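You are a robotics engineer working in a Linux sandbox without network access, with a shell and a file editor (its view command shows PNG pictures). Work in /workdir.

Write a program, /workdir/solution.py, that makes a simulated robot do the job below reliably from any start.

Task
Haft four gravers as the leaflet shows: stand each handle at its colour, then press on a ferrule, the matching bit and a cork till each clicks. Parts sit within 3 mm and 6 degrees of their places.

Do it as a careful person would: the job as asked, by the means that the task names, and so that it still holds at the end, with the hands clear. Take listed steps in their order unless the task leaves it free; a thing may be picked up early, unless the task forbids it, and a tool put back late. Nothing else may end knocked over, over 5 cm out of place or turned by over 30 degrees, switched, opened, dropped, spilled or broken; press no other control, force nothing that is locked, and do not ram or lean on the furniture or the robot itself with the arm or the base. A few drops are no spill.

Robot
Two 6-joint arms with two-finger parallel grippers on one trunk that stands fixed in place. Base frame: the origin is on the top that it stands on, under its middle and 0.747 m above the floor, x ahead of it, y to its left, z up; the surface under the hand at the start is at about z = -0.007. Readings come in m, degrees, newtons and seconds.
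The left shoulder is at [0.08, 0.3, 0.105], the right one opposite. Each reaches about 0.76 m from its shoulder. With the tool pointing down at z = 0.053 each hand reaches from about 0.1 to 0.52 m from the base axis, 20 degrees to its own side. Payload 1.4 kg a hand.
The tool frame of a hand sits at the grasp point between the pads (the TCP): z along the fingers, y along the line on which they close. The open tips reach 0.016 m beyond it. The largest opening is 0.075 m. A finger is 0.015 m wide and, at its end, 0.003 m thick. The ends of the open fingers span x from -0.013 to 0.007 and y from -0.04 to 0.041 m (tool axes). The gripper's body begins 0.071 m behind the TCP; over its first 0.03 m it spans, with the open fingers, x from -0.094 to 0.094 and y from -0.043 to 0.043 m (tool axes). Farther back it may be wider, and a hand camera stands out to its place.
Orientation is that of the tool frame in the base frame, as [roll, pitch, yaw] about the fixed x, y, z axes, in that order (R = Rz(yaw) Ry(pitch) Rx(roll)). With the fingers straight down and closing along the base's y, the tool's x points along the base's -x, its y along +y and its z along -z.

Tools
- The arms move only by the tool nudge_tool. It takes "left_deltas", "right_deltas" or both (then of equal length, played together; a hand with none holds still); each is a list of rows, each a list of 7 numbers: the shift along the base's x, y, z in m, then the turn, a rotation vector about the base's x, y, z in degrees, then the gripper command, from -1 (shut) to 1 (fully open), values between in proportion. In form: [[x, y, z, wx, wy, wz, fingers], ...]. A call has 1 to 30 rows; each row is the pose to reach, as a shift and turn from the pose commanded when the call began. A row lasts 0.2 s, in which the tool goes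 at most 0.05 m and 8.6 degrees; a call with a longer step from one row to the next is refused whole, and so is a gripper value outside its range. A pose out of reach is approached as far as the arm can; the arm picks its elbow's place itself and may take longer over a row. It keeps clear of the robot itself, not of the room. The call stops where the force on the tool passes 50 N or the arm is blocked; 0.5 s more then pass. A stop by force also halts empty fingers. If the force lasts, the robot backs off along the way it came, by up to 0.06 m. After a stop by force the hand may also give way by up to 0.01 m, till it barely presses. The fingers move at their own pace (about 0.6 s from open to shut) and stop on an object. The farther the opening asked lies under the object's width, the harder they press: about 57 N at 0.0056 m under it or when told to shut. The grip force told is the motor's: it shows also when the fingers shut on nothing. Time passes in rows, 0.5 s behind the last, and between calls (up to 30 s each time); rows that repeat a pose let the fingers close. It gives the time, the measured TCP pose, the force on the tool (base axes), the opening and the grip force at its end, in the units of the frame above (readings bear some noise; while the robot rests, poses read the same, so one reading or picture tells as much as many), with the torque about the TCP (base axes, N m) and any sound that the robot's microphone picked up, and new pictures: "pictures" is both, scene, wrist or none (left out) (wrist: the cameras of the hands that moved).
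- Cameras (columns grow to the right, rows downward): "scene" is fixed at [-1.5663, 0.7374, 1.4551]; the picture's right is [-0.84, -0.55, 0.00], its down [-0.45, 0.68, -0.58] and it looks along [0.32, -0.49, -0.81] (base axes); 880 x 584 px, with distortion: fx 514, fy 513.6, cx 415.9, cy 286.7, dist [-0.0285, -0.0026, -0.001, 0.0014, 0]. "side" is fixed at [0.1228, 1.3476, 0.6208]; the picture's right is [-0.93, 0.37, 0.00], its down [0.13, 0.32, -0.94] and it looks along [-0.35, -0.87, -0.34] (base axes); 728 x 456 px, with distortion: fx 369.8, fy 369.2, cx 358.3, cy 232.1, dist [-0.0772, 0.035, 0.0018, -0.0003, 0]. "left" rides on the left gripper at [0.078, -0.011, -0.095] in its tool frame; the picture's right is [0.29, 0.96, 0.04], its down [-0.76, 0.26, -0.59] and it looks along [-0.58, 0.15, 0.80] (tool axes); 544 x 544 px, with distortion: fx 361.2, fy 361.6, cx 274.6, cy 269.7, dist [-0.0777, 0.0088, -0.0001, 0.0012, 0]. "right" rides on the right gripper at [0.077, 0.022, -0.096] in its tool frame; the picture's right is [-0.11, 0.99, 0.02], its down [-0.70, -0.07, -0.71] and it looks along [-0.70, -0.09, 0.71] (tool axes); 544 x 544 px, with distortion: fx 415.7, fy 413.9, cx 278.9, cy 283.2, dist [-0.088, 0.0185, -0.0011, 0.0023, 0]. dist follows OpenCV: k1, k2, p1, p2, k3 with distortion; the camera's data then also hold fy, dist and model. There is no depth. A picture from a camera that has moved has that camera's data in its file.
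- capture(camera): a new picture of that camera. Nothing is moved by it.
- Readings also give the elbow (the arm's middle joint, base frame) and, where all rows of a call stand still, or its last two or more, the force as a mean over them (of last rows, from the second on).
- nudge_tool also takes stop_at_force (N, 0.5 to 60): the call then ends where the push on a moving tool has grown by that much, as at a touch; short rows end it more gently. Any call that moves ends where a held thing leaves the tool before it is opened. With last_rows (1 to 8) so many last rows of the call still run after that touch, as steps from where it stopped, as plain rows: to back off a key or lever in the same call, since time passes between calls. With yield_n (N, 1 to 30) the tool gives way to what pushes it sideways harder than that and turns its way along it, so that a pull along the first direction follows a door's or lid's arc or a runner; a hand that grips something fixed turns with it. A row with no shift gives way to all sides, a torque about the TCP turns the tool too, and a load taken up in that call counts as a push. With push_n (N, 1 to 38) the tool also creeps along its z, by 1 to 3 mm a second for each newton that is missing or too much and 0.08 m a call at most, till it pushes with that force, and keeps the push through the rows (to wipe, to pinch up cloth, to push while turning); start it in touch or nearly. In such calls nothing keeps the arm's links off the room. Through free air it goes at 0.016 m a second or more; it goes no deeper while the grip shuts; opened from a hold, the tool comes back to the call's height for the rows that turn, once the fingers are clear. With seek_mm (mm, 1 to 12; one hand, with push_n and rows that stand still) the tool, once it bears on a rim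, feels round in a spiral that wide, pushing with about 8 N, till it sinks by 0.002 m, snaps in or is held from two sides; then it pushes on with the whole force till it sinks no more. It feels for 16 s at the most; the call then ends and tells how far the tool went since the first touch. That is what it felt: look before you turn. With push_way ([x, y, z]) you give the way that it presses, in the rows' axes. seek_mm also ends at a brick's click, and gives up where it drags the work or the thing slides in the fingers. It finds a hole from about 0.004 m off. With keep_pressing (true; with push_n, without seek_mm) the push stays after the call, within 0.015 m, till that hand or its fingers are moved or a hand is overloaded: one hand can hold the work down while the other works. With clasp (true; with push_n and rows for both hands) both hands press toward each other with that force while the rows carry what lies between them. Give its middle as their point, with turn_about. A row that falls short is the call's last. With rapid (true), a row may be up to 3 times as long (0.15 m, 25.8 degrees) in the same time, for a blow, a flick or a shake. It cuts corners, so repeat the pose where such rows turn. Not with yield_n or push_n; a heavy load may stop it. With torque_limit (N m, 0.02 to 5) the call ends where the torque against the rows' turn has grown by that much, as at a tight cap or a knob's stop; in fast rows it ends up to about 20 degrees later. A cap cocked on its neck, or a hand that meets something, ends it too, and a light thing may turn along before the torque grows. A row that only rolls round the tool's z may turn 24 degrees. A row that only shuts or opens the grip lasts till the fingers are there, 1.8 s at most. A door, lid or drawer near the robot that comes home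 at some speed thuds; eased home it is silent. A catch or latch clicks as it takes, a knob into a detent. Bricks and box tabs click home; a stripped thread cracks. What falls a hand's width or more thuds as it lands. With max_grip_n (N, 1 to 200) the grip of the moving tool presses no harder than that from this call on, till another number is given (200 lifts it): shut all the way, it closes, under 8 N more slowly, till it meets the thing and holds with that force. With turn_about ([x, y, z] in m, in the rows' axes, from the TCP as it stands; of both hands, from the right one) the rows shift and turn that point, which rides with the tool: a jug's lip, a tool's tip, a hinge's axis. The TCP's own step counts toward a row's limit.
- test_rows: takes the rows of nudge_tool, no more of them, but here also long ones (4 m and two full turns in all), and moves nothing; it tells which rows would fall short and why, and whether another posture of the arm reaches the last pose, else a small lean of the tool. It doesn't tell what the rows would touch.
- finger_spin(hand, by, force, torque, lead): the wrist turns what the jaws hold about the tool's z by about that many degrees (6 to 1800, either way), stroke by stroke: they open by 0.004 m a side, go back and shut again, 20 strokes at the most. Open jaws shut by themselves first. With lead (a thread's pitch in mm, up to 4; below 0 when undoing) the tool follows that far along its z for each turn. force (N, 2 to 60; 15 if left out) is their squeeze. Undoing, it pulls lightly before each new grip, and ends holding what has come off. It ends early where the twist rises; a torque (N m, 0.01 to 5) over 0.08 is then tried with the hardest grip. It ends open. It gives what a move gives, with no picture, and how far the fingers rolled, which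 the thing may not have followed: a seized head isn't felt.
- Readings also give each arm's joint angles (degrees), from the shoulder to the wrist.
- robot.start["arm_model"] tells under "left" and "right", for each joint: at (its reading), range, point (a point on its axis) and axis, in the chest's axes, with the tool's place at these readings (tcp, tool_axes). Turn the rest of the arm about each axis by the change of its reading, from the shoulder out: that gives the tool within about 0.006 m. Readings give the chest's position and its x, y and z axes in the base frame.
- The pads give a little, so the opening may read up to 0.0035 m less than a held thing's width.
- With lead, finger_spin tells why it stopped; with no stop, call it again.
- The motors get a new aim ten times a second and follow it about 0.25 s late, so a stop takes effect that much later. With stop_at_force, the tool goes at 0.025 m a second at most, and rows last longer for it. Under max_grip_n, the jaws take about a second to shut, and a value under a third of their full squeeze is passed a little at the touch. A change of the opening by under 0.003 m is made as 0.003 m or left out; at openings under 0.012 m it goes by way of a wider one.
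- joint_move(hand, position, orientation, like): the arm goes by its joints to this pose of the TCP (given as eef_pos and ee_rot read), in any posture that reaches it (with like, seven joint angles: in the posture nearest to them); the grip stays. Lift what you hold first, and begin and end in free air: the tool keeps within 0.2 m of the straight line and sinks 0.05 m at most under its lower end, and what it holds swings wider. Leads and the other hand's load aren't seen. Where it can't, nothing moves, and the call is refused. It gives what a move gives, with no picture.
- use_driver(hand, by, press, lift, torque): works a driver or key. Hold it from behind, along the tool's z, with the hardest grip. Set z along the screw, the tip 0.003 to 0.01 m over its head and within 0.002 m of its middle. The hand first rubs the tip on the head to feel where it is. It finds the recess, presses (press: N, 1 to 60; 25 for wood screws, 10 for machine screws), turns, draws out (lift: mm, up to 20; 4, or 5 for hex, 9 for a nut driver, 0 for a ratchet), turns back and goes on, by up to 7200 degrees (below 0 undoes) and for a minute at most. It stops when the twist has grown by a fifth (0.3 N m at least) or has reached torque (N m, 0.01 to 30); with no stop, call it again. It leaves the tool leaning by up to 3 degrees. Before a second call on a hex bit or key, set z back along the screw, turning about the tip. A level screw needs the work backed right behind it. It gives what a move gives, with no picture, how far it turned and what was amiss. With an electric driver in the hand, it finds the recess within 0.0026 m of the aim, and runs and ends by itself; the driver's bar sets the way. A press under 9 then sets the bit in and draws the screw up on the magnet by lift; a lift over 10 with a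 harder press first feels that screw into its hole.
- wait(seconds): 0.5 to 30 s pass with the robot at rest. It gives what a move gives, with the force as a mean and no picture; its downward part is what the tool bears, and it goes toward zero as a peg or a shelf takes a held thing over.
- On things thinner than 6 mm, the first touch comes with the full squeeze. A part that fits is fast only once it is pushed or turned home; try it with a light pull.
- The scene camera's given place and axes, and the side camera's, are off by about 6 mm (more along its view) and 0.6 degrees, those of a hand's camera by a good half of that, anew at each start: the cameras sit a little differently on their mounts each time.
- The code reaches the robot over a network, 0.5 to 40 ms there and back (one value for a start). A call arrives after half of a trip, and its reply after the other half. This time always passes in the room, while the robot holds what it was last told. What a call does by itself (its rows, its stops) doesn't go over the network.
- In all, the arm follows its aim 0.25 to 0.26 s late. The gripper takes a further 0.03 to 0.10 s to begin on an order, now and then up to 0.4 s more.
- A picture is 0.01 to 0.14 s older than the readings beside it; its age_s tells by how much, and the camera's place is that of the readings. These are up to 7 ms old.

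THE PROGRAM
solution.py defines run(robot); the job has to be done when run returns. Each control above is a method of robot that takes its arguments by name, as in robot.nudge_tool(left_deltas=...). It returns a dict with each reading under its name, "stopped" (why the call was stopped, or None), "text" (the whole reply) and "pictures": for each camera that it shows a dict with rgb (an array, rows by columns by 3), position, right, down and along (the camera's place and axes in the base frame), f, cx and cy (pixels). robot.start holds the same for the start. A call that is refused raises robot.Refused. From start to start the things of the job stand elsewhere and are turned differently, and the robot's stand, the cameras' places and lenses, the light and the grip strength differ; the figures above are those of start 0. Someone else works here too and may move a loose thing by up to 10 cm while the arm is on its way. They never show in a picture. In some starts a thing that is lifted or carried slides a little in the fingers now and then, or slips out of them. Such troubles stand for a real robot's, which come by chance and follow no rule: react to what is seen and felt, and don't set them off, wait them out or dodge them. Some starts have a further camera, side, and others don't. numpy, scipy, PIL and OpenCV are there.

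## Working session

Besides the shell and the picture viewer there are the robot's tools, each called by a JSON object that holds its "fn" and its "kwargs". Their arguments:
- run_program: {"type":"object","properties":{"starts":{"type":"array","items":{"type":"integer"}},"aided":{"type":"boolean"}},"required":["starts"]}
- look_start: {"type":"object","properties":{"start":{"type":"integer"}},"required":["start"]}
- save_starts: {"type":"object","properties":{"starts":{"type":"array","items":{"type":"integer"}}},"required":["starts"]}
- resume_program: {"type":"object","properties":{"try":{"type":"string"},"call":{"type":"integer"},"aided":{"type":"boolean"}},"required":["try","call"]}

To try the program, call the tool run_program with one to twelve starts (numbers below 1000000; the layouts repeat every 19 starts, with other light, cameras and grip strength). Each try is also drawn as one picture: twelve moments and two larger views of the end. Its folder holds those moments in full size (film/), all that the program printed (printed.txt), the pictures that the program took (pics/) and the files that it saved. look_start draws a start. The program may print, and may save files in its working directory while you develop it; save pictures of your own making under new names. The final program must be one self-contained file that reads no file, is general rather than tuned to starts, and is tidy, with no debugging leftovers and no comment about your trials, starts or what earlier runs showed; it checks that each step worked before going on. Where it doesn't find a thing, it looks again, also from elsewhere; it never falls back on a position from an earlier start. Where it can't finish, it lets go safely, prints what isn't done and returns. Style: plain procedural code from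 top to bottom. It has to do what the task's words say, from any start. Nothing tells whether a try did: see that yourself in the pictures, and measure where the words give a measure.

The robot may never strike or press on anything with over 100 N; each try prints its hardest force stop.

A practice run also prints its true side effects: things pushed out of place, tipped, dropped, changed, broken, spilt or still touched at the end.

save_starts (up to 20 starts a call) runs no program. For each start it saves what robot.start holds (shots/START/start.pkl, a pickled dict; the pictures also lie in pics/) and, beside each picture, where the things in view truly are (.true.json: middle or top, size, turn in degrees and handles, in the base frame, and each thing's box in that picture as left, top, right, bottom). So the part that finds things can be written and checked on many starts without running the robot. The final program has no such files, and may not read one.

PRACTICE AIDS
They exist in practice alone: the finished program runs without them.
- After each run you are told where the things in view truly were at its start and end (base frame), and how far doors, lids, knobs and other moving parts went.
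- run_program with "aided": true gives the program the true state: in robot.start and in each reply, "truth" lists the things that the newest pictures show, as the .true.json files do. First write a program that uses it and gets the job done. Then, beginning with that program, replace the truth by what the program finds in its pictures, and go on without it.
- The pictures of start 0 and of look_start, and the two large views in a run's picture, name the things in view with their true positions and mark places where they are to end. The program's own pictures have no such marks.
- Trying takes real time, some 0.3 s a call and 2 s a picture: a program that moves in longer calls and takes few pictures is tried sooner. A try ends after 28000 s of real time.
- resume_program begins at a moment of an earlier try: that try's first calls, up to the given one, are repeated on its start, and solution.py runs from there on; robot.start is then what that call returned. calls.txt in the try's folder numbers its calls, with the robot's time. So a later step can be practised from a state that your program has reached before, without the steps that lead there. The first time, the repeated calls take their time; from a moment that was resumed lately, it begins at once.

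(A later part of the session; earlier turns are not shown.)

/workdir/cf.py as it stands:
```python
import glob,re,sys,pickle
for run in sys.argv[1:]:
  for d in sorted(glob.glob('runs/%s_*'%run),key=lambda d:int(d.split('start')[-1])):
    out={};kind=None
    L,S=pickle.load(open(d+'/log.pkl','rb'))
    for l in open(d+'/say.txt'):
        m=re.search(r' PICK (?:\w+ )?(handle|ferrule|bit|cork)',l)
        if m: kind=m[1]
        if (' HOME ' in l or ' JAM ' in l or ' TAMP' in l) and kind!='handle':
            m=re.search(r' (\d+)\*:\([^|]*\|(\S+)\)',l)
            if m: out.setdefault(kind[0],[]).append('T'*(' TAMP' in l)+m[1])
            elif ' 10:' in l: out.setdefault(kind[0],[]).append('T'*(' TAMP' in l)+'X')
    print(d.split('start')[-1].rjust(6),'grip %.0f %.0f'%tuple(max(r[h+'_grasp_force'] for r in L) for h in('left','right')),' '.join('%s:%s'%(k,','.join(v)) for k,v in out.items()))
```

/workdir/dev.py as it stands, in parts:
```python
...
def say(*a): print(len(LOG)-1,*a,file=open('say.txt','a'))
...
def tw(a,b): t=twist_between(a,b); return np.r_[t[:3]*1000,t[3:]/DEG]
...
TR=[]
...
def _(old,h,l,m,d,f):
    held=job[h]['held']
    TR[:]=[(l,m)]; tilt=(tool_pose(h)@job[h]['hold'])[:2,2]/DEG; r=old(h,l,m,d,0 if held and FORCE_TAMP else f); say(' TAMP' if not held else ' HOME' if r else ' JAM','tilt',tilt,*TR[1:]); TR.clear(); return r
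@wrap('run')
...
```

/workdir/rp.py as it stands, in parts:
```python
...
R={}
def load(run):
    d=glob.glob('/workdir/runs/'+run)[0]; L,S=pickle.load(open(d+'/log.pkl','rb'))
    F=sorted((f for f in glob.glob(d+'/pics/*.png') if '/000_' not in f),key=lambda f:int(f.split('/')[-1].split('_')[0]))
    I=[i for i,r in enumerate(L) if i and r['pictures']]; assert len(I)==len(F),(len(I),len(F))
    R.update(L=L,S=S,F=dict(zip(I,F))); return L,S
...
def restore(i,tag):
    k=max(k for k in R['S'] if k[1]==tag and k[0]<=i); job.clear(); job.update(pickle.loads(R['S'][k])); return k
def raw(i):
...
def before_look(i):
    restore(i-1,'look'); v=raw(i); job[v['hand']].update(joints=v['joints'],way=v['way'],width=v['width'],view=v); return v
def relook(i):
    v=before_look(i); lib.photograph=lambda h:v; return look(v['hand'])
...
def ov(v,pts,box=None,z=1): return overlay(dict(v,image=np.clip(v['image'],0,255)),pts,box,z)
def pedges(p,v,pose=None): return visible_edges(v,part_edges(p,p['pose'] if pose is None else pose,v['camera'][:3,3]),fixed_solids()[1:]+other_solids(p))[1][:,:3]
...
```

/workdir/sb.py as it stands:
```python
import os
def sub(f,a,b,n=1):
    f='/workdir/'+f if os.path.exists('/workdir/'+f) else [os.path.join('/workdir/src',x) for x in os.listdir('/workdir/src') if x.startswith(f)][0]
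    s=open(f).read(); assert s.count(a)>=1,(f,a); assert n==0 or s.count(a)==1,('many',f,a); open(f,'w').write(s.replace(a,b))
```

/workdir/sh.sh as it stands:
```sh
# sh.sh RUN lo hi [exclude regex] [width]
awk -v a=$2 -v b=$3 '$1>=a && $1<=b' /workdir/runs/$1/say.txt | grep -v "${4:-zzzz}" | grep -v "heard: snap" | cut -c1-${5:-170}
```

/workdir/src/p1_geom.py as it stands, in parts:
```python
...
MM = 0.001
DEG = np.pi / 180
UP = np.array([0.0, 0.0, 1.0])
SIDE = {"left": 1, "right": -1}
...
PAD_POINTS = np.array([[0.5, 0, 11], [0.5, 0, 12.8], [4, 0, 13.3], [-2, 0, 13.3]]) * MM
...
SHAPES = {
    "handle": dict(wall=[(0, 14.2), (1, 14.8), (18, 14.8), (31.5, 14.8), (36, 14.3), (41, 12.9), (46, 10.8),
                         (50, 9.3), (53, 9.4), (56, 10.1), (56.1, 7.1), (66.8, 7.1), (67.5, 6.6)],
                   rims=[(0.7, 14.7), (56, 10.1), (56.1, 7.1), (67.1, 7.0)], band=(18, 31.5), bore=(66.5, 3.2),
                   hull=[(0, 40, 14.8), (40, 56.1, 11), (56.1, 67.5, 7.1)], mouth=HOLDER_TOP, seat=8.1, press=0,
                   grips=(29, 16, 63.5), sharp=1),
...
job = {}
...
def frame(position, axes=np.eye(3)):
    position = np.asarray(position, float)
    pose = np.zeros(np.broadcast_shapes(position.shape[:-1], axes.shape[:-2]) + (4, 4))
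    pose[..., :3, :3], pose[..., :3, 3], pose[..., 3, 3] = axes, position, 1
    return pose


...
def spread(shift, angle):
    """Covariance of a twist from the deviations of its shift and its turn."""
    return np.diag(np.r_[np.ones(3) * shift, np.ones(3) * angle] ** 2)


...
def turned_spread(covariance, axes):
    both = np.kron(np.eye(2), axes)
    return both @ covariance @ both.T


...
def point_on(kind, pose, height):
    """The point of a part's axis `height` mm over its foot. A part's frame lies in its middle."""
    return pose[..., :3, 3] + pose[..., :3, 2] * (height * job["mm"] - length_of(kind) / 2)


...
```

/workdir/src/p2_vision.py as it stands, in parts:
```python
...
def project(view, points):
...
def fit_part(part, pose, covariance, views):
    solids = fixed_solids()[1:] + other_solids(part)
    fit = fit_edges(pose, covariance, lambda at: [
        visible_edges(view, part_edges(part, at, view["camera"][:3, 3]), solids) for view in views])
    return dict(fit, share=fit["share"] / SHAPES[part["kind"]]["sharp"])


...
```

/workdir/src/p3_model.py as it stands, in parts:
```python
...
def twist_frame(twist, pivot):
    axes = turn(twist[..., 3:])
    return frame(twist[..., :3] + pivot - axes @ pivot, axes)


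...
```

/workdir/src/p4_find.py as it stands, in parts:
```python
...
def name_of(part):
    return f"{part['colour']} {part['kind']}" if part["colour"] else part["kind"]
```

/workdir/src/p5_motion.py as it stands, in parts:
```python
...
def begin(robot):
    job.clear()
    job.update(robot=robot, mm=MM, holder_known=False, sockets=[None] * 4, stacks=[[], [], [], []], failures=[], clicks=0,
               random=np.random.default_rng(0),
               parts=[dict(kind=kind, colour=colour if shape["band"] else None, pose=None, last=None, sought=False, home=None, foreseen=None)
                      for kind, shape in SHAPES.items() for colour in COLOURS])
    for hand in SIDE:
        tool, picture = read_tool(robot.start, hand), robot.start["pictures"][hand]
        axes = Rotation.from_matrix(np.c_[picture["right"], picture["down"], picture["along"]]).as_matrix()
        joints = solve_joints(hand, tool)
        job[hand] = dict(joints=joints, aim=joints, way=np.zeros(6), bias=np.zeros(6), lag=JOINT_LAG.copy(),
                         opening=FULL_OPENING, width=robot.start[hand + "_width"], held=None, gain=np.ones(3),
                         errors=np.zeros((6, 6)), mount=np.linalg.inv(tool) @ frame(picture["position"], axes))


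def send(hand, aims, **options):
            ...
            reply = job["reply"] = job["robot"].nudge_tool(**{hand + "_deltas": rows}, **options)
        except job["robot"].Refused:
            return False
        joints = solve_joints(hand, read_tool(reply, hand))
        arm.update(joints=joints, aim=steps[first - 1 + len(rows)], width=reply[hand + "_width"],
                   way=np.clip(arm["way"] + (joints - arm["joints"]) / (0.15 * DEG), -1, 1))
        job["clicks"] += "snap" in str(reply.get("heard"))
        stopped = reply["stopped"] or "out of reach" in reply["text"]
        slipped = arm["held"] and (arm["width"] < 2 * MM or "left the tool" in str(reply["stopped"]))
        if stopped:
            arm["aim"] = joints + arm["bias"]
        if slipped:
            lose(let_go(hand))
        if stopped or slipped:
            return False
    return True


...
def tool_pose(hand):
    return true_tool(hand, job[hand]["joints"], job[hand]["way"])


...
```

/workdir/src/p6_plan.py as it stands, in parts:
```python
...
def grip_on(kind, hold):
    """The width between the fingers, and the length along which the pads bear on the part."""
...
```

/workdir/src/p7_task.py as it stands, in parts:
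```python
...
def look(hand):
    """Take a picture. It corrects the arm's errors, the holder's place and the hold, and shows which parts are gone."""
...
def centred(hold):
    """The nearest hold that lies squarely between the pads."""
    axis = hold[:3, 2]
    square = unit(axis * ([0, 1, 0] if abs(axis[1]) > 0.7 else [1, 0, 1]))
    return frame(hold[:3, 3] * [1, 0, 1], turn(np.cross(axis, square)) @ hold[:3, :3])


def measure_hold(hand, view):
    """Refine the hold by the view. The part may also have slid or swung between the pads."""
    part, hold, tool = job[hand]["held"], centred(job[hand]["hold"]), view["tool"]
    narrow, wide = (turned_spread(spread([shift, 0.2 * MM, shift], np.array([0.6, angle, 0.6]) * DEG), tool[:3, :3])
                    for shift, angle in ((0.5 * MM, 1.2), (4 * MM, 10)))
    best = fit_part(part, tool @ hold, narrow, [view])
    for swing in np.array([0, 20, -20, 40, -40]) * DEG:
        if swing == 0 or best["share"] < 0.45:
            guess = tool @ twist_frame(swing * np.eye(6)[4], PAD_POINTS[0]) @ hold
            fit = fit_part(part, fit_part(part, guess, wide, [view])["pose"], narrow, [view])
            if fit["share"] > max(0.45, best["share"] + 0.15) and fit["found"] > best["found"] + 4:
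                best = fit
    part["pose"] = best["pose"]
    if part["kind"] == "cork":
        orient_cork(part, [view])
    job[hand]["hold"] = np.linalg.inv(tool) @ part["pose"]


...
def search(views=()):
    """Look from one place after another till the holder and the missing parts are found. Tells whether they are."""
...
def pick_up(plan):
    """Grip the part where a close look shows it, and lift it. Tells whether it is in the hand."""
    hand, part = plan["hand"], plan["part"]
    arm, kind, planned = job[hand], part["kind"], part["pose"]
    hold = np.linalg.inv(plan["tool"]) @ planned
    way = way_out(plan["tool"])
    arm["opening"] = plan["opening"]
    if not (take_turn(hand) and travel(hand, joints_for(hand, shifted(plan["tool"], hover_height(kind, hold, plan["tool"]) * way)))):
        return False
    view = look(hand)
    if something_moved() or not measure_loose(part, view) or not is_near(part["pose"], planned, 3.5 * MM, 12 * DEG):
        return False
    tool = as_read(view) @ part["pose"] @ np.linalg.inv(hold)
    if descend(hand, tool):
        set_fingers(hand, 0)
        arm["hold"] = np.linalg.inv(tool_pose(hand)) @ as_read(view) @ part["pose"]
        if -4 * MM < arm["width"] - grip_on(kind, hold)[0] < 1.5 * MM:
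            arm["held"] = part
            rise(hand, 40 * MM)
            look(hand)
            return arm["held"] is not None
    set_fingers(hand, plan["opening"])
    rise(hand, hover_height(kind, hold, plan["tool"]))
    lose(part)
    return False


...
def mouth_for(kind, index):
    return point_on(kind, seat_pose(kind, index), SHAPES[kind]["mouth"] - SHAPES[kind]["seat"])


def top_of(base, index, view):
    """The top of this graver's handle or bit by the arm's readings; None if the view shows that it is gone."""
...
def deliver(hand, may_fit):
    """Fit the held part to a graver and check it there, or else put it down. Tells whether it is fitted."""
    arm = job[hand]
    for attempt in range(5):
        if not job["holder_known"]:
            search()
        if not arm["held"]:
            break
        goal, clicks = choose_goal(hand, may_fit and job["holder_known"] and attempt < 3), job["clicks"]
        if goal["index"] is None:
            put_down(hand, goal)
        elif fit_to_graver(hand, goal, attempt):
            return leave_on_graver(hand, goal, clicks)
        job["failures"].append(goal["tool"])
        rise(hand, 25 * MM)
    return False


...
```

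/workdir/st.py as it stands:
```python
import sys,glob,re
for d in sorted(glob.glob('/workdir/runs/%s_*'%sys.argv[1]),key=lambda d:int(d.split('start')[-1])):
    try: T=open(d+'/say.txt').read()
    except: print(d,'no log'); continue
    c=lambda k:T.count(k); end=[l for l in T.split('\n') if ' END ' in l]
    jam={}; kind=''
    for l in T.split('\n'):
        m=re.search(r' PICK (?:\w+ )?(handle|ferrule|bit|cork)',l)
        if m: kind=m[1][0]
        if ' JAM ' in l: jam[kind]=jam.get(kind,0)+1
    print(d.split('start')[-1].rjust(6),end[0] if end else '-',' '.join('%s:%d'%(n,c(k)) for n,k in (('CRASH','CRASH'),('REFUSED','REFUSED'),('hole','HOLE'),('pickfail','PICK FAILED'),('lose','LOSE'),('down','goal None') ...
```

```bash
cd /workdir; python st.py 015; python cf.py 015; sh sh.sh 015_start26 100 269 "fit find_on" 140 | head -90
```

```text
    20 822 END 1332.2 [4, 4, 4, 4] cpu 117 hole:2 lose:2 down:2 early:1 jam {}
    21 599 END 972.6 [4, 4, 4, 4] cpu 79 hole:1 jam {}
    22 705 END 1197.3 [4, 4, 4, 4] cpu 104 hole:3 pickfail:1 lose:3 down:2 jam {}
    23 791 END 1444.3 [4, 4, 4, 4] cpu 165 hole:2 pickfail:2 lose:10 down:5 slip:2 stop:2 reachf:1 jam {}
    24 555 END 932.9 [4, 4, 4, 4] cpu 86 hole:1 lose:1 jam {}
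    25 788 END 1329.1 [4, 4, 4, 4] cpu 124 hole:1 pickfail:1 lose:2 down:2 jam {}
    26 269 END 763.1 [1, 1, 1, 0] cpu 250 pickfail:1 lose:2 slip:1 stop:1 reachf:1 jam {}
    27 796 END 1314.7 [4, 4, 4, 4] cpu 105 hole:2 pickfail:1 lose:3 down:2 jam {}
    35 673 END 1306.0 [4, 4, 4, 4] cpu 214 hole:5 pickfail:1 lose:5 down:3 thud:1 slip:1 stop:1 jam {}
    37 591 END 1110.1 [4, 4, 4, 4] cpu 128 hole:3 lose:3 down:3 early:1 jam {}
    49 561 END 1025.0 [4, 4, 4, 4] cpu 107 hole:3 pickfail:1 lose:2 down:1 jam {}
    51 830 END 1419.5 [4, 4, 4, 4] cpu 156 hole:4 pickfail:1 lose:5 down:4 jam {}
    20 grip 56 56 f:18,18,18,18 b:10,6,6,10 c:6,2,10,6
    21 grip 52 52 f:22,22,22,26 b:18,18,22,26 c:2,2,6,3
    22 grip 55 55 f:18,18,26,22 b:6,26,6,6 c:6,10,6,6
    23 grip 53 53 f:18,22,22,22 b:3,3,6,3 c:30,22,30,22
    24 grip 56 56 f:22,22,26,30 b:14,18,6,14 c:2,1,3,2
    25 grip 56 56 f:26,26,26,26 b:22,18,22,22 c:14,10,6,10
    26 grip 54 0 
    27 grip 55 55 f:22,26,22,26 b:10,10,6,10 c:26,22,22,22
    35 grip 60 60 f:22,26,26,22 b:14,10,10,6 c:2,1,3,2
    37 grip 54 54 f:18,18,26,26 b:10,6,10,14 c:6,1,2,1
    49 grip 57 57 f:18,26,26,22 b:14,14,18,14 c:6,2,2,2
    51 grip 52 52 f:14,10,14,14 b:18,14,14,22 c:14,26,18,18
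102  HOME tilt [ 0.6 -0.4] trim:(0.6 -0.5 5.8|-1) low:(0.3 0.6 -1.5|-0) 1:(0.7 -0.0 -6.4|-0) 1:(0.8 -0.0 -10.9|0) 2:(0.8 0.2 -17.0|2) 3:(0.7
105   look l b 112/125 h 66/72 res [0.1 0.1 0.1] H [-0.1 -0.  -0. ] 
105 PICK yellow handle [-26 189  33] left cost 1.5 phi 24 z(-44,24) y0.0 [29.  10.8] t 203.2 plan 1s
107   look l b 134/137 h 131/132 res [-0.1 -0.5  0.1] H [0.2 0.1 0. ] 
107    fit measure_loose yellow handle 197 245 [-0.1 -0.1 -0.3 -0.6 -0.5 -0.1]
113    !! ['stopped in row 6 (left hand): the held thing left the tool; the commanded pose is now the measured one']
113 LOSE yellow handle [-27 190  73]
113   REACH FAILED [ 40.8 -12.7 126.   47.3  89.2  -5.7]
114   look l b 101/108 h 126/126 res [ 0.3 -0.   0.1] H [-0.1 -0.1 -0.1] 
114  PICK FAILED 0.0119 
114 SEARCH ['yellow handle'] True
116    weak cork [ 48 139   8] 2 78
116 LOSE cork [ 48 139   8]
116   look l b 92/98 h 17/17 res [ 0.1  0.  -0.2] H [-0.   0.1  0. ] 
119   look r b 155/155 h 54/55 res [-0. -0. -0.] H [ 0.5 -0.1 -0. ] 
119  find 2 views 7s missing ['yellow handle', 'cork']
121   look r b 172/173 h 41/41 res [-0.3 -0.1 -0.1] H [-0.1 -0.3 -0. ] 
121   found cork [ 46 140   8] [335.  89.  18.] [-0.3 -1.  -0. ] 0.1
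121  find 3 views 2s missing ['yellow handle']
123   look r b 113/113 h 0/6 res [ 0.  -0.1  0. ] H [-0. -0. -0.] 
123  find 4 views 0s missing ['yellow handle']
125   look r b 140/140 h 48/48 res [0.1 0.1 0.1] H [ 0.2  0.2 -0.1] 
125  find 5 views 1s missing ['yellow handle']
127   look r b 184/186 h 42/42 res [-0.  -0.1 -0. ] H [-0.2 -0.2  0. ] 
127  find 6 views 1s missing ['yellow handle']
129   look r b 118/118 h 77/77 res [ 0.1  0.1 -0. ] H [-0.2  0.1  0. ] 
129  find 7 views 1s missing ['yellow handle']
131   look r b 165/166 h 74/74 res [0.4 0.1 0.1] H [ 0.1 -0.   0. ] 
131  find 8 views 1s missing ['yellow handle']
131 SEARCH ['yellow handle'] True
133   look r b 162/163 h 23/23 res [-0.  -0.1  0.1] H [ 0. -0. -0.] 
135   look r b 95/95 h 42/42 res [0.1 0.  0.1] H [-0.1  0.1  0. ] 
135  find 2 views 0s missing ['yellow handle']
138   look r b 145/146 h 50/50 res [ 0. -0.  0.] H [-0.1 -0.  -0.1] 
138  find 3 views 0s missing ['yellow handle']
141   look r b 91/91 h 20/20 res [ 0.1 -0.1  0. ] H [ 0. -0.  0.] 
141  find 4 views 0s missing ['yellow handle']
143   look r b 178/178 h 0/4 res [-0. -0. -0.] H [0. 0. 0.] 
143  find 5 views 0s missing ['yellow handle']
145   look r b 139/140 h 108/109 res [-0.2  0.1 -0. ] H [ 0.1 -0.1  0. ] 
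145  find 6 views 1s missing ['yellow handle']
147   look r b 166/167 h 18/18 res [-0.1 -0.   0. ] H [ 0. -0.  0.] 
147  find 7 views 1s missing ['yellow handle']
149   look r b 196/204 h 138/139 res [-0.1  0.   0.1] H [0.1 0.1 0. ] 
149  find 8 views 1s missing ['yellow handle']
149 SEARCH ['yellow handle'] True
151   look r b 162/163 h 24/24 res [ 0.1 -0.1  0.2] H [-0. -0. -0.] 
153   look r b 126/127 h 37/37 res [-0.  -0.  -0.1] H [-0.1  0.1  0.1] 
153  find 2 views 0s missing ['yellow handle']
155   look r b 176/177 h 37/37 res [-0.1  0.1  0. ] H [ 0.  -0.3 -0. ] 
155  find 3 views 0s missing ['yellow handle']
158   look r b 89/89 h 0/0 res [ 0.2 -0.1 -0. ] H [ 0. -0. -0.] 
158  find 4 views 9s missing ['yellow handle']
160   look r b 156/156 h 127/127 res [0.2 0.  0.1] H [-0.1  0.1 -0. ] 
160  find 5 views 9s missing ['yellow handle']
162   look r b 152/153 h 42/42 res [ 0. -0. -0.] H [0.2 0.  0. ] 
162  find 6 views 9s missing ['yellow handle']
164   look r b 155/155 h 85/85 res [0.1 0.3 0.3] H [-0.2 -0.   0. ] 
164  find 7 views 9s missing ['yellow handle']
166   look r b 133/133 h 0/0 res [ 0.   0.  -0.1] H [-0.  0. -0.] 
166  find 8 views 10s missing ['yellow handle']
166 SEARCH ['yellow handle'] True
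168   look r b 139/139 h 0/0 res [ 0.  -0.1 -0. ] H [0. 0. 0.] 
170   look r b 98/98 h 42/42 res [-0.   0.1  0.1] H [0.1 0.1 0. ] 
170  find 2 views 0s missing ['yellow handle']
172   look r b 150/150 h 19/19 res [-0.1 -0.2 -0.1] H [-0. -0.  0.] 
172  find 3 views 0s missing ['yellow handle']
174   look r b 113/113 h 74/74 res [-0.3 -0.1  0. ] H [ 0.1 -0.2  0. ] 
174  find 4 views 0s missing ['yellow handle']
176   look r b 140/142 h 81/84 res [-0.1 -0.1  0. ] H [-0.2 -0.  -0.1] 
176  find 5 views 1s missing ['yellow handle']
178   look r b 103/104 h 0/0 res [ 0.1 -0.   0. ] H [-0. -0.  0.] 
178  find 6 views 1s missing ['yellow handle']
180   look r b 193/194 h 97/97 res [0.2 0.1 0.1] H [ 0.1 -0.1  0.1] 
180  find 7 views 1s missing ['yellow handle']
182   look r b 191/197 h 146/146 res [0.2 0.1 0.1] H [0.  0.3 0. ] 
182  find 8 views 1s missing ['yellow handle']
182 SEARCH ['yellow handle'] True
184   look r b 168/168 h 60/60 res [ 0.2  0.1 -0. ] H [-0.1 -0.   0. ] 
186   look r b 73/74 h 0/9 res [-0.  0. -0.] H [ 0. -0. -0.] 
186  find 2 views 0s missing ['yellow handle']
188   look r b 146/146 h 0/5 res [0. 0. 0.] H [0. 0. 0.] 
188  find 3 views 0s missing ['yellow handle']
190   look r b 155/157 h 13/13 res [-0. -0. -0.] H [0. 0. 0.] 
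190  find 4 views 0s missing ['yellow handle']
192   look r b 132/133 h 60/60 res [-0.1 -0.   0.1] H [-0.  -0.2 -0.1] 
192  find 5 views 1s missing ['yellow handle']
194   look r b 127/128 h 20/20 res [ 0.1 -0.2 -0.1] H [ 0. -0. -0.] 
194  find 6 views 1s missing ['yellow handle']
196   look r b 202/206 h 114/114 res [ 0.1 -0.   0. ] H [ 0.2 -0.1  0. ] 
```

```bash
cd /workdir && cat > /tmp/ed.py <<'E'
import sys; sys.path.insert(0,'/workdir')
from sb import sub
s=open('/workdir/src/p7_task.py').read()
a=s.index('def measure_hold('); b=s.index('    part["pose"] = best["pose"]')
s=s[:a]+'''def suits_opening(hand, kind, hold):
    return -4 * MM < job[hand]["width"] - grip_on(kind, hold)[0] < 1.5 * MM


def likely_holds(hand):
    """The hold as it was or, if the fingers lost the part and caught it again, as it may be now."""
    arm, hold = job[hand], centred(job[hand]["hold"])
    down = -np.sign((tool_pose(hand) @ hold)[2, 2]) * UP
    slid = [hold @ frame(way * slide * down) for way in (1, -1) for slide in np.arange(3, 80, 6) * MM]
    return [other for other in slid if arm["caught"] and suits_opening(hand, arm["held"]["kind"], other)] or [hold]


def measure_hold(hand, view):
    """Refine the hold by the view. The part may also have slid or swung between the pads."""
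    part, holds, tool = job[hand]["held"], likely_holds(hand), view["tool"]
    narrow, wide = (turned_spread(spread([shift, 0.2 * MM, shift], np.array([0.6, angle, 0.6]) * DEG), tool[:3, :3])
                    for shift, angle in ((0.5 * MM, 1.2), (4 * MM, 10)))
    best = fit_part(part, tool @ holds[0], narrow, [view])
    for swing in np.array([0, 20, -20, 40, -40]) * DEG:
        for hold in holds if swing == 0 or best["share"] < 0.45 else []:
            guess = tool @ twist_frame(swing * np.eye(6)[4], PAD_POINTS[0]) @ hold
            fit = fit_part(part, fit_part(part, guess, wide, [view])["pose"], narrow, [view])
            if fit["share"] > max(0.45, best["share"] + 0.15) and fit["found"] > best["found"] + 4:
                best = fit
'''+s[b:]
open('/workdir/src/p7_task.py','w').write(s)
sub('p7','''    job[hand]["hold"] = np.linalg.inv(tool) @ part["pose"]
''','''    job[hand].update(hold=np.linalg.inv(tool) @ part["pose"], caught=False)
''')
sub('p7','''        if -4 * MM < arm["width"] - grip_on(kind, hold)[0] < 1.5 * MM:
            arm["held"] = part
''','''        if suits_opening(hand, kind, hold):
            arm.update(held=part, caught=False)
''')
sub('p7','''        if not job["holder_known"]:
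            search()
        if not arm["held"]:''','''        if arm["held"] and arm["caught"]:
            look(hand)
        if not job["holder_known"]:
            search()
        if not arm["held"]:''')
sub('p5','''        slipped = arm["held"] and (arm["width"] < 2 * MM or "left the tool" in str(reply["stopped"]))
''','''        slipped = arm["held"] and arm["width"] < 2 * MM
        arm["caught"] |= "left the tool" in str(reply["stopped"])
''')
sub('p5','held=None, gain','held=None, caught=False, gain')
sub('dev.py',"say(' TAMP' if not held else ' HOME' if r else ' JAM','tilt',tilt,*TR[1:])","say(' TAMP' if not held else ' HOME' if '*' in ''.join(TR[1:]) or (f==0 and r>d-.003) else ' JAM','tilt',tilt,*TR[1:])")
sub('rp.py',"job.update(pickle.loads(R['S'][k])); return k","job.update(pickle.loads(R['S'][k])); [job[h].setdefault('caught',False) for h in SIDE]; return k")
E
python /tmp/ed.py; cat > /tmp/e5.py <<'E'
import sys; sys.path.insert(0,'/workdir')
from rp import *
for run in glob.glob('/workdir/runs/01[0-5]_*'):
    try: L,S=load(run.split('/')[-1])
    except Exception: continue
    for i,r in enumerate(L[1:-2],1):
        if 'left the tool' in str(r['stopped']):
            h=[h for h in SIDE if h+'_deltas' in r['args']][0]; print(run[-11:],i,[round(x[h+'_width']*1000,1) for x in L[i-1:i+3]],r.get('heard'))
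load('015_start26'); v=before_look(114); p=[p for p in job['parts'] if name_of(p)=='yellow handle'][0]
job['left'].update(held=p,caught=True); b=job['left']['hold']; print(len(likely_holds('left')))
old=lib.fit_part
def fp(*a): f=old(*a); print(f['found'],f['sought'],end='; '); return f
lib.photograph=lambda h:v; lib.fit_part=fp; look('left'); print(tw(b,job['left']['hold']))
cv2.imwrite('/workdir/v/m.png',ov(v,pedges(p,v))[:,:,::-1])
E
python /tmp/e5.py
```

```text
011_start18 456 [14.6, 0.0, 0.0, 0.0] thud
015_start26 113 [27.5, 11.9, 11.9, 11.9] None
015_start23 201 [16.6, 0.0, 0.0, 0.0] None
015_start23 521 [9.6, 0.0, 0.0, 0.0] None
013_start16 39 [30.0, 13.3, 13.3, 13.3] None
013_start16 151 [12.9, 0.0, 0.0, 0.0] None
012_start32 600 [7.0, 0.0, 0.0, 0.0] thud
012_start32 615 [7.4, 0.0, 0.0, 0.0] thud
012_start32 1172 [14.4, 0.0, 0.0, 0.0] None
015_start35 523 [15.4, 0.0, 0.0, 0.0] thud
013_start32 323 [16.6, 0.0, 0.0, 0.0] None
012_start16 541 [14.8, 0.0, 0.0, 0.0] thud
014_start16 145 [17.0, 0.0, 0.0, 0.0] None
014_start16 450 [15.5, 14.8, 14.8, 14.8] None
/010_start1 224 [16.6, 0.0, 0.0, 0.0] None
2
56 228; 137 196; 140 199; 66 221; 62 221; 0 0; 85 97; 0 7; 53 59; 0 0; 53 89; 0 0; 140 173; 36 49; 70 78; 17 42; 11 17; 110 173; 117 184; 116 173; [ 9.68  0.2  31.54 -0.62  3.09  0.3 ]
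```

View /workdir/v/m.png

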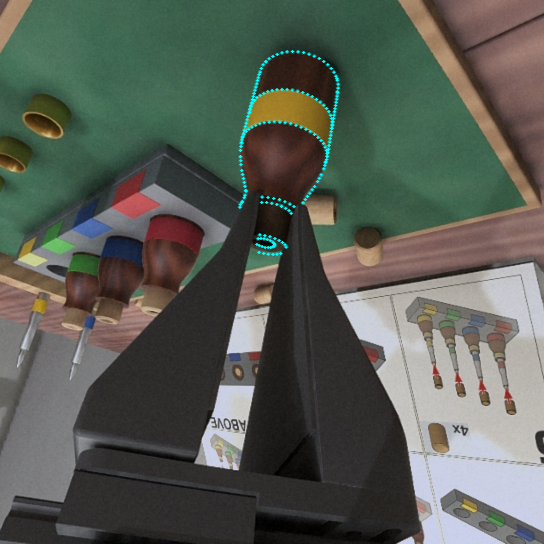

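```bash
cd /workdir && python - <<'E'
import glob,re
for f in glob.glob('runs/015_*/say.txt'):
    out=[];kind=''
    for l in open(f):
        m=re.search(r' PICK (?:\w+ )?(handle|ferrule|bit|cork)',l)
        if m: kind=m[1]
        if ' HOME ' in l and '*' not in l and (kind!='handle' or ' 3:' not in l): l=l.replace(' HOME ',' JAM ')
        out.append(l)
    open(f,'w').write(''.join(out))
E
python st.py 015 | sed 's/END.*jam/jam/'; grep -c TAMP runs/015_*/say.txt | grep -v ":0"; for s in 22 23 25 27 35 49 51; do echo "== $s"; grep -B4 "PICK FAILED" runs/015_start$s/say.txt | grep -v "look\|^--\|FAILED" | cut -c1-130; done
```

```text
    20 822 jam {'f': 19, 'b': 12}
    21 599 jam {'c': 11}
    22 705 jam {'f': 10, 'b': 4}
    23 791 jam {'f': 6}
    24 555 jam {'f': 1, 'c': 5}
    25 788 jam {'f': 3, 'b': 18}
    26 269 jam {}
    27 796 jam {'h': 1, 'f': 6, 'c': 18}
    35 673 jam {'h': 1, 'f': 4}
    37 591 jam {'f': 1}
    49 561 jam {'f': 2}
    51 830 jam {'c': 18}
== 22
637    weak cork [131 -59  -3] 23 79
637    fit measure_loose cork 11 79 [ 0.6 -3.4  0.1  0.   0.1  1.1]
637 LOSE cork [131 -59  -3]
== 23
201    !! ['stopped in row 6 (left hand): the held thing left the tool; the commanded pose is now the measured one']
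201 LOSE ferrule [-74  26  45]
529    fit measure_loose red bit 145 211 [ 0.1 -0.2  0.1  0.4  0.  -0.3]
539    !! ['the right forearm leant on something, up to 4 N']
542 LOSE red bit [ 163 -227   -5]
== 25
306 PICK red bit [  26 -192   49] left cost 5.5 phi 60 z(-105,60) y-0.0 [ 8.7 16.4] t 497.6 plan 6s
308    weak green bit [  79 -192   48] 22 67
308    fit measure_loose red bit 55 74 [-3.6  0.5  0.   0.  -0.1  0. ]
== 27
204 PICK ferrule [-74 107   5] left cost 3.5 phi 12 z(-73,12) y-0.0 [17.9  7.2] t 343.0 plan 2s
206    weak ferrule [-74 107   5] 0 97
206 LOSE ferrule [-74 107   5]
== 35
569 PICK cork [-21 178   8] left cost 5.5 phi 60 z(46,31) y-0.0 [16.3 11.5] t 1083.8 plan 1s
572    weak cork [-21 178   8] 0 70
572 LOSE cork [-21 178   8]
== 49
173 PICK ferrule [-78  27   6] left cost 3.2 phi 12 z(-74,13) y0.0 [18.8  7.1] t 341.7 plan 2s
175    weak ferrule [-78  27   6] 0 96
175 LOSE ferrule [-78  27   6]
== 51
176 PICK ferrule [-74  26   6] left cost 4.2 phi 24 z(-73,24) y-0.0 [17.9  6.3] t 303.8 plan 2s
178    weak ferrule [-74  26   6] 0 97
178 LOSE ferrule [-74  26   6]
```

```bash
cd /workdir && cat > jm.py <<'E'
import glob,re,sys
for f in sorted(glob.glob('runs/%s_*/say.txt'%sys.argv[1])):
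    T=open(f).read().split('\n'); I=[i for i,l in enumerate(T) if ' PICK ' in l and 'FAILED' not in l]+[len(T)]
    for a,b in zip(I,I[1:]):
        B=T[a:b]; n=sum(' JAM ' in l for l in B)
        if n>=int(sys.argv[2]):
            print(f.split('start')[1][:-8],n,B[0].split(' t ')[0],'|',[l.split('cost')[1] for l in B if ' goal ' in l][0],'|',[l.split('hold ')[1].split(']')[0] for l in B if ' hold [' in l][2],[' '.join(l.split('[')[0].split()[-2:]) for l in B if 'fit top_of' in l or 'fit sight' in l][1:2],'depth',[re.findall(r'(\S+)\|',l)[-1] for l in B if ' JAM ' in l][:4],'HOME' if any(' HOME ' in l for l in B) else 'down')
E
python jm.py 015 4; python jm.py 012 6; grep -h "leant" runs/01[0-5]_*/say.txt; sh sh.sh 015_start23 521 560 "fit find\|look" 140
```

```text
20 17 156 PICK ferrule [-94 110   6] left cost 3.3 phi 12 z(-61,12) y-0.0 [18.2  8.3] |  2.5 phi 10 z(-31,10) y-0.0 | ['24/61', '35/62' ['118 168'] depth ['-1.8', '-1.7', '-1.8', '-1.9'] down
20 12 475 PICK red bit [ -26 -189   48] left cost 3.6 phi 48 z(-75,48) y-0.0 [ 8.7 18.6] |  2.8 phi 44 z(-105,44) y-0.0 | ['108/134', '106/134' ['74 102'] depth ['-0.3', '-1.0', '-0.6', '-2.3'] HOME
21 11 472 PICK cork [  6 144   8] right cost 6.6 phi -48 z(32,41) y0.0 [15.7  7.7] |  3.4 phi -42 z(0,42) y-0.0 | ['39/48', '44/59' ['0 0'] depth ['0.1', '0.5', '0.2', '0.3'] HOME
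22 7 285 PICK ferrule [-46 171   6] left cost 4.5 phi 24 z(-90,24) y-0.0 [18.3  7.4] |  3.5 phi 23 z(-60,23) y-0.0 | ['52/59', '50/59' ['155 200'] depth ['0.7', '0.7', '0.6', '0.6'] HOME
23 4 342 PICK ferrule [-69  50   6] right cost 4.5 phi 24 z(45,24) y-0.0 [18.1  6.3] |  2.8 phi 24 z(105,24) y-0.0 | ['40/63', '43/63' ['116 155'] depth ['2.8', '-0.4', '-0.5', '-0.5'] HOME
24 5 452 PICK cork [ 135 -220   -3] right cost 5.5 phi 72 z(-86,17) y0.0 [15.9 14.2] |  4.8 phi 72 z(-14,72) y0.0 | ['27/50', '36/50' ['60 74'] depth ['0.2', '-0.1', '-0.4', '-1.2'] HOME
25 18 308 PICK red bit [  23 -191   49] left cost 5.5 phi 60 z(-60,60) y0.0 [ 8.6 14.9] |  4.9 phi 59 z(-105,59) y-0.0 | ['96/124', '90/123' ['0 0'] depth ['-0.2', '-0.5', '-0.8', '-0.9'] down
27 4 144 PICK ferrule [-74  26   6] left cost 3.4 phi 12 z(-73,12) y-0.0 [17.9  7.2] |  1.6 phi 11 z(-45,11) y-0.0 | ['42/63', '41/63' ['155 182'] depth ['-0.5', '-0.2', '-0.2', '-0.4'] HOME
27 18 447 PICK cork [ 82 148   8] right cost 4.7 phi -48 z(97,43) y0.0 [15.7  7.7] |  2.9 phi -42 z(90,42) y0.0 | ['43/54', '53/62' ['0 5'] depth ['1.0', '1.1', '0.5', '0.2'] down
51 18 573 PICK cork [-64  53   7] left cost 8.9 phi 72 z(46,18) y-0.0 [15.7 12. ] |  5.3 phi 71 z(-16,71) y0.0 | ['30/30', '30/30' ['138 165'] depth ['2.3', '2.0', '1.6', '2.1'] down
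11 6 91 PICK yellow handle [-27 193  34] left cost 1.1 phi 12 z(-14,12) y0.0 [29.5 10. ] |  0.4 phi 10 z(-58,10) y0.0 | ['174/224', '174/224' [] depth ['0.1', '1.2', '0.1', '0.3'] HOME
11 18 212 PICK ferrule [-77 -27   6] left cost 3.2 phi 12 z(-77,12) y-0.0 [18.5  8.5] |  1.4 phi 9 z(-46,9) y-0.0 | ['37/65', '39/64' ['132 167'] depth ['-0.7', '-1.4', '-1.4', '-1.3'] down
11 8 444 PICK ferrule [-71 -23   6] left cost 3.4 phi 12 z(-119,12) y0.0 [18.5  8.5] |  1.5 phi 10 z(-60,10) y0.0 | ['41/65', '42/64' ['136 169'] depth ['-1.0', '-1.5', '-1.2', '-1.2'] HOME
12 6 268 PICK blue bit [  27 -196   49] left cost 5.3 phi 60 z(-60,60) y0.0 [ 8.8 15.2] |  4.7 phi 60 z(-105,60) y0.0 | ['100/145', '90/146' ['10 30'] depth ['0.1', '-0.2', '-1.0', '-0.8'] HOME
17 12 248 PICK ferrule [-77 -79   6] left cost 4.1 phi 24 z(-73,24) y0.0 [18.5  6.5] |  2.3 phi 23 z(0,23) y0.0 | ['49/66', '50/66' ['164 203'] depth ['-0.8', '-0.0', '-0.4', '-0.5'] HOME
32 18 287 PICK ferrule [-74 -77   5] right cost 3.6 phi 12 z(133,11) y-0.0 [17.9  6.3] |  1.4 phi 12 z(15,12) y-0.0 | ['46/68', '45/69' ['159 182'] depth ['-0.6', '-1.0', '-13.9', '-1.7'] down
539    !! ['the right forearm leant on something, up to 4 N']
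521    !! ['stopped in row 7 (right hand): the held thing left the tool; the commanded pose is now the measured one']
521 LOSE red bit [ 153 -191   84]
522 SEARCH ['red bit'] True
526   found red bit [ 163 -227   -5] [ 411. -200.    2.] [ 0. -1. -0.] 
526  find 2 views 2s missing []
526 PICK red bit [ 163 -227   -5] right cost 11.0 phi -60 z(91,31) y0.0 [11.1  8.7] t 913.0 plan 6s
529    fit measure_loose red bit 145 211 [ 0.1 -0.2  0.1  0.4  0.  -0.3]
539    !! ['the right forearm leant on something, up to 4 N']
542 LOSE red bit [ 163 -227   -5]
542  PICK FAILED 0.0229 
542 SEARCH ['red bit'] True
542   route r [-1, 25] 
549   found red bit [ 159 -228   -6] [ 406. -200.    2.] [ 0.1 -1.   0. ] 
549  find 2 views 2s missing []
549 PICK red bit [ 159 -228   -6] right cost 11.4 phi -72 z(96,18) y0.0 [ 8.5 11.7] t 973.8 plan 6s
551    fit measure_loose red bit 157 250 [ 0.2  0.5  0.1  0.4  0.  -0.5]
560    hold ['28/62', '41/66'] [ 1.7  5.3 -0.8 -0.1 -0.6 -0.4] 
560  picked 0.007 [ 0.9 -0.1 -0.7  2.9 -1.5 -1. ]
560  goal None cost 11.6 phi -73 z(-35,17) y-0.0
```

```bash
cd /workdir && cat > m4.py <<'E'
from rp import *
ims=[]
for a in sys.argv[1:]:
    run,i=a.split(':'); L,S=load(run); T=open(glob.glob('runs/'+run)[0]+'/say.txt').read().split('\n')
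    j=[int(l.split()[0]) for l in T if ' JAM ' in l and int(l.split()[0])>int(i)][0]; i=max(k for k in R['F'] if k<j)
    v=relook(i); h=v['hand']; p=job[h]['held']; foot=point_on(p['kind'],p['pose'],0)
    idx=int(np.argmin([np.linalg.norm(mouth_for(p['kind'],k)-foot) for k in range(4)])); st=job['stacks'][idx]; P=[pedges(p,v)]
    if st: b=st[::2][-1]; top_of(b,idx,v); P.append(pedges(b,v)); print(a,i,'top vs seat',(point_on(b['kind'],b['pose'],SHAPES[b['kind']]['wall'][-1][0])-mouth_for(p['kind'],idx))*1000,'eye',(v['camera'][:3,3]-foot)*1000)
    u=project(v,foot[None])[0]; w=140
    im=dict(v,image=255*(np.clip(v['image'],0,255)/255)**.6)
    ims.append(ov(im,np.vstack(P),(int(u[0]-w/2),int(u[1]-w/2),w),3))
while len(ims)%3: ims.append(ims[0]*0)
cv2.imwrite('v/m.png',np.vstack([np.hstack(ims[k:k+3]) for k in range(0,len(ims),3)])[:,:,::-1])
E
python m4.py 015_start20:156 015_start20:475 015_start21:472 015_start25:308 015_start27:447 015_start51:573
```

```text
015_start20:156 170 top vs seat [-0.47  0.25 -0.02] eye [-88.24  29.56  95.17]
015_start20:475 487 top vs seat [ 0.02  0.53 -0.02] eye [ 14.97 124.84  80.78]
015_start21:472 486 top vs seat [-0. -0.  0.] eye [-14.78 -19.7  140.6 ]
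015_start25:308 322 top vs seat [ 0.09  0.36 -0.  ] eye [ 12.49 131.36  50.66]
015_start27:447 460 top vs seat [-0.  0.  0.] eye [ 17.59 -12.56 154.22]
015_start51:573 585 top vs seat [-1.42 -0.2  -0.4 ] eye [-132.55   23.58  -43.48]
```

View /workdir/v/m.png

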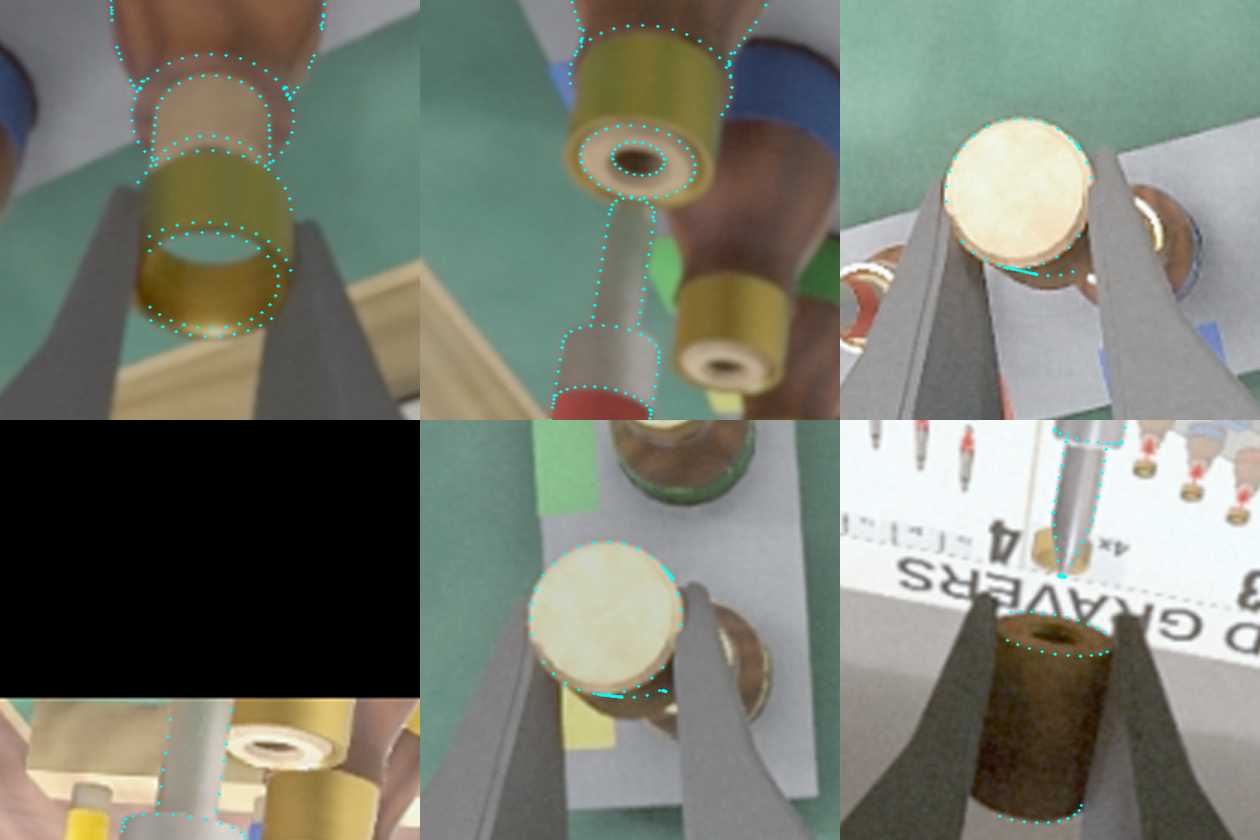

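```bash
cd /workdir && cat > /tmp/e6.py <<'E'
import glob,re,sys,numpy as np
O=[]
for f in sorted(glob.glob('/workdir/runs/01[02345]_*/say.txt')):
    T=open(f).read().split('\n'); I=[i for i,l in enumerate(T) if ' PICK ' in l and 'FAILED' not in l]+[len(T)]
    for a,b in zip(I,I[1:]):
        B=T[a:b]; kind=re.search('handle|ferrule|bit|cork',B[0])[0]; att=-1; D=[]; res='down'; n=0; phi=0
        for l in B:
            if ' goal ' in l and 'None' not in l: att+=1; n=-2; phi=int(re.search(r'phi (\S+)',l)[1])
            if ' look ' in l: n+=1
            if ' HOME ' in l or (' JAM ' in l and ' 3:' in l):
                res=['0','0','+a','-a','+c','-c','?'][min(n,6)]+str(att); break
            if ' JAM ' in l: D.append(float(re.findall(r'(\S+)\|',l)[-1]))
        if len(D)>=2: O.append((kind,round(np.median(D),1),len(D),res,phi))
for k in('handle','ferrule','bit','cork'): print(k,' '.join('%.1f/%d:%s(%d)'%o[1:] for o in sorted(O) if o[0]==k))
E
python /tmp/e6.py
```

```text
handle -0.6/2:+a0(23) 0.1/6:01(9) 2.1/17:down(-49)
ferrule -1.8/6:01(11) -1.6/14:+a2(11) -1.5/2:+a0(11) -1.5/2:+a0(12) -1.5/2:+a0(23) -1.4/12:02(12) -1.4/18:down(8) -1.3/8:+a1(10) -1.2/2:+a0(10) -1.2/2:+a0(11) -1.2/2:+a0(12) -1.2/6:01(25) -1.2/8:+a1(9) -1.2/8:+a1(11) -1.2/8:+a1(11) -1.2/8:+a1(11) -1.2/13:02(22) -1.2/14:+a2(10) -1.1/2:+a0(10) -1.1/2:+a0(10) -1.1/2:+a0(11) -1.1/2:+a0(12) -1.1/8:+a1(9) -1.1/17:down(10) -1.0/2:+a0(11) -1.0/2:+a0(11) -1.0/2:+a0(11) -1.0/6:01(0) -1.0/8:+a1(10) -1.0/14:+a2(10) -0.9/2:+a0(0) -0.9/6:01(9) -0.9/6:down(0) -0.9/8:+a1(10) -0.8/2:+a0(10) -0.8/2:+a0(11) -0.8/2:+a0(11) -0.8/2:+a0(11) -0.8/2:+a0(11) -0.8/2:+a0(11) -0.8/2:+a0(12) -0.8/2:+a0(24) -0.8/7:01(11) -0.8/8:+a1(10) -0.8/8:+a1(10) -0.7/2:+a0(10) -0.7/2:+a0(10) -0.7/2:+a0(11) -0.7/2:+a0(11) -0.7/8:+a1(10) -0.7/8:+a1(10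) -0.6/2:+a0(10) -0.6/2:+a0(11) -0.6/2:+a0(11) -0.6/2:+a0(11) -0.6/2:+a0(11) -0.6/8:+a1(10) -0.6/8:+a1(11) -0.6/8:+a1(12) -0.5/2:+a0(10) -0.5/7:01(10) -0.4/2:+a0(10) -0.4/2:+a0(11) -0.4/2:+a0(24) -0.4/4:+c0(24) -0.4/12:02(23) -0.3/2:+a0(11) -0.3/2:+a0(23) -0.3/4:+c0(11) -0.2/2:+a0(10) -0.2/2:+a0(11) -0.2/2:+a0(11) -0.2/2:+a0(12) -0.2/2:+a0(12) -0.2/2:+a0(24) -0.2/4:+c0(11) -0.1/2:+a0(11) -0.1/2:+a0(11) -0.1/2:+a0(22) 0.0/5:01(35) 0.2/2:+a0(11) 0.2/2:+a0(11) 0.2/2:+a0(24) 0.4/2:+a0(11) 0.4/3:-a0(23) 0.6/7:01(23) 0.8/3:-a0(11) 1.0/4:+c0(11) 2.4/2:-a0(12)
bit -1.2/2:+a0(23) -1.1/12:02(44) -0.8/4:+c0(47) -0.7/3:-a0(-60) -0.6/18:down(61) -0.4/6:01(61) 0.4/9:-a1(60)
cork -0.4/5:01(69) -0.2/2:+a0(27) 0.3/11:-c1(-42) 0.4/5:-c0(71) 0.5/18:down(-37) 1.3/18:down(74) 1.7/18:down(71)
```

```bash
cd /workdir && cat > /tmp/e7.py <<'E'
import glob,re,sys,numpy as np
O=[]
for f in sorted(glob.glob('/workdir/runs/01[025]_*/say.txt')):
    T=open(f).read().split('\n'); I=[i for i,l in enumerate(T) if ' PICK ' in l and 'FAILED' not in l]+[len(T)]
    for a,b in zip(I,I[1:]):
        B=T[a:b]; kind=re.search('handle|ferrule|bit|cork',B[0])[0]
        if kind!='ferrule': continue
        H=[];d=None;ml=None
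        for l in B:
            if ' hold [' in l: H.append([float(x) for x in l.split('[')[2].split(']')[0].split()])
            if 'measure_loose' in l: ml=[float(x) for x in l.split('[')[1].split(']')[0].split()]
            if ' HOME ' in l: d=9; z=float(re.search(r' 3:\(\S+ \S+ (\S+)\|',l)[1]); break
            if ' JAM ' in l: d=float(re.findall(r'(\S+)\|',l)[-1]); z=np.nan; break
        if d is not None and d>-5: H=np.array(H); O.append([d,z,ml[2],*H[0,[0,2,4]],*H[1:].sum(0)[[0,2,4]]])
O=np.array(O); np.set_printoptions(precision=2,suppress=True)
for name,m in (('home',O[:,0]==9),('jam<-.8',O[:,0]<-.8),('jam other',(O[:,0]>=-.8)&(O[:,0]<5))): print(name,m.sum(),O[m].mean(0),O[m].std(0))
E
python /tmp/e7.py; sed -n '/^def part_edges/,/^def visible_edges/p' src/p2_vision.py | head -50
```

```text
def part_edges(part, pose, eye):
    """The outline and the circles of a turned part that can be seen from `eye`."""
    shape = SHAPES[part["kind"]]
    heights, radii = np.array(shape["wall"], float).T
    foot = frame(point_on(part["kind"], pose, 0), pose[:3, :3])
    eye = carry(np.linalg.inv(foot), eye) / job["mm"]
    rows = [circle_edges(z * UP, r, int(10 + 2.6 * r)) for z, r in shape["rims"]]
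    if shape["bore"]:
        rows.append(circle_edges(shape["bore"][0] * UP, shape["bore"][1], 20, (1, 1, 1)))
    for z, way in zip(shape["band"] or (), (-UP, UP)):
        r = np.interp(z, heights, radii)
        rows.append(circle_edges(z * UP, r, int(16 + 2.6 * r), LEAVING[part["colour"]], way))
    # The shine on a lying bit makes false edges, so the outline of its band counts more.
    low, high = shape["band"] if part["kind"] == "bit" and pose[2, 2] < 0.9 else (0, 0)
    z = np.r_[np.arange(0.9, heights[-1] - 0.5, 1.5), np.arange(low + 0.3, high, 0.5)]
    r = np.interp(z, heights, radii)
    slope = (np.interp(z + 0.4, heights, radii) - np.interp(z - 0.4, heights, radii)) / 0.8
    cosine = (r + slope * (eye[2] - z)) / (np.hypot(eye[0], eye[1]) + 1e-9)
    z, r, slope, cosine = (a[(np.abs(cosine) < 1) & (np.abs(slope) < 1), None] for a in (z, r, slope, cosine))
    for side in (1, -1):
        angle = np.arctan2(eye[1], eye[0]) + side * np.arccos(cosine)
        radial = np.c_[np.cos(angle), np.sin(angle), 0 * angle]
        steps = ((low < z) & (z < high)) * LEAVING[part["colour"]]
        rows.append(edge_rows(r * radial + z * UP, unit(slope * radial + UP), radial, steps))
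    edges = np.vstack(rows)
    way = edges[:, None, :3] + unit(eye - edges[:, None, :3]) * np.geomspace(0.6, 80, 22)[:, None]
    off_axis = np.hypot(way[..., 0], way[..., 1])
    solid = (way[..., 2] > 0.1) & (way[..., 2] < heights[-1] - 0.5) & (off_axis < np.interp(way[..., 2], heights, radii) - 0.2)
    if part["kind"] == "handle":
        solid &= way[..., 2] < shape["bore"][0] - 0.1
    return scaled_edges(foot, [edges[~solid.any(1)]])


# ---------------------------------------------------------------- fitting edge models to pictures

def edge_pixels(view, edges):
    """Where the edge points lie in the picture, and the unit normals across them."""
    pixels = project(view, edges[:, :3])
    along = unit(project(view, edges[:, :3] + 1e-4 * edges[:, 3:6]) - pixels)
    normals = along[:, ::-1] * [-1, 1]
    across = project(view, edges[:, :3] + 1e-4 * edges[:, 6:9]) - pixels
    return pixels, normals * np.where((normals * across).sum(1) < 0, -1, 1)[:, None]


def edge_hits(view, pixels, normals, steps, reach):
    """Offsets and strengths of the best colour steps found along each normal."""
    offsets = np.arange(-reach - 3, reach + 4)
    line = pixels[:, None] + offsets[:, None] * normals[:, None]
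    sideways = normals[:, None, ::-1] * [-1, 1]
    profile = np.mean([sample(view["image"], line + k * sideways) for k in (-1.2, 0, 1.2)], 0)Traceback (most recent call last):
  File "/tmp/e7.py", line 14, in <module>
    if d is not None and d>-5: H=np.array(H); O.append([d,z,ml[2],*H[0,[0,2,4]],*H[1:].sum(0)[[0,2,4]]])
                                                            ~~^^^
TypeError: 'NoneType' object is not subscriptable
```

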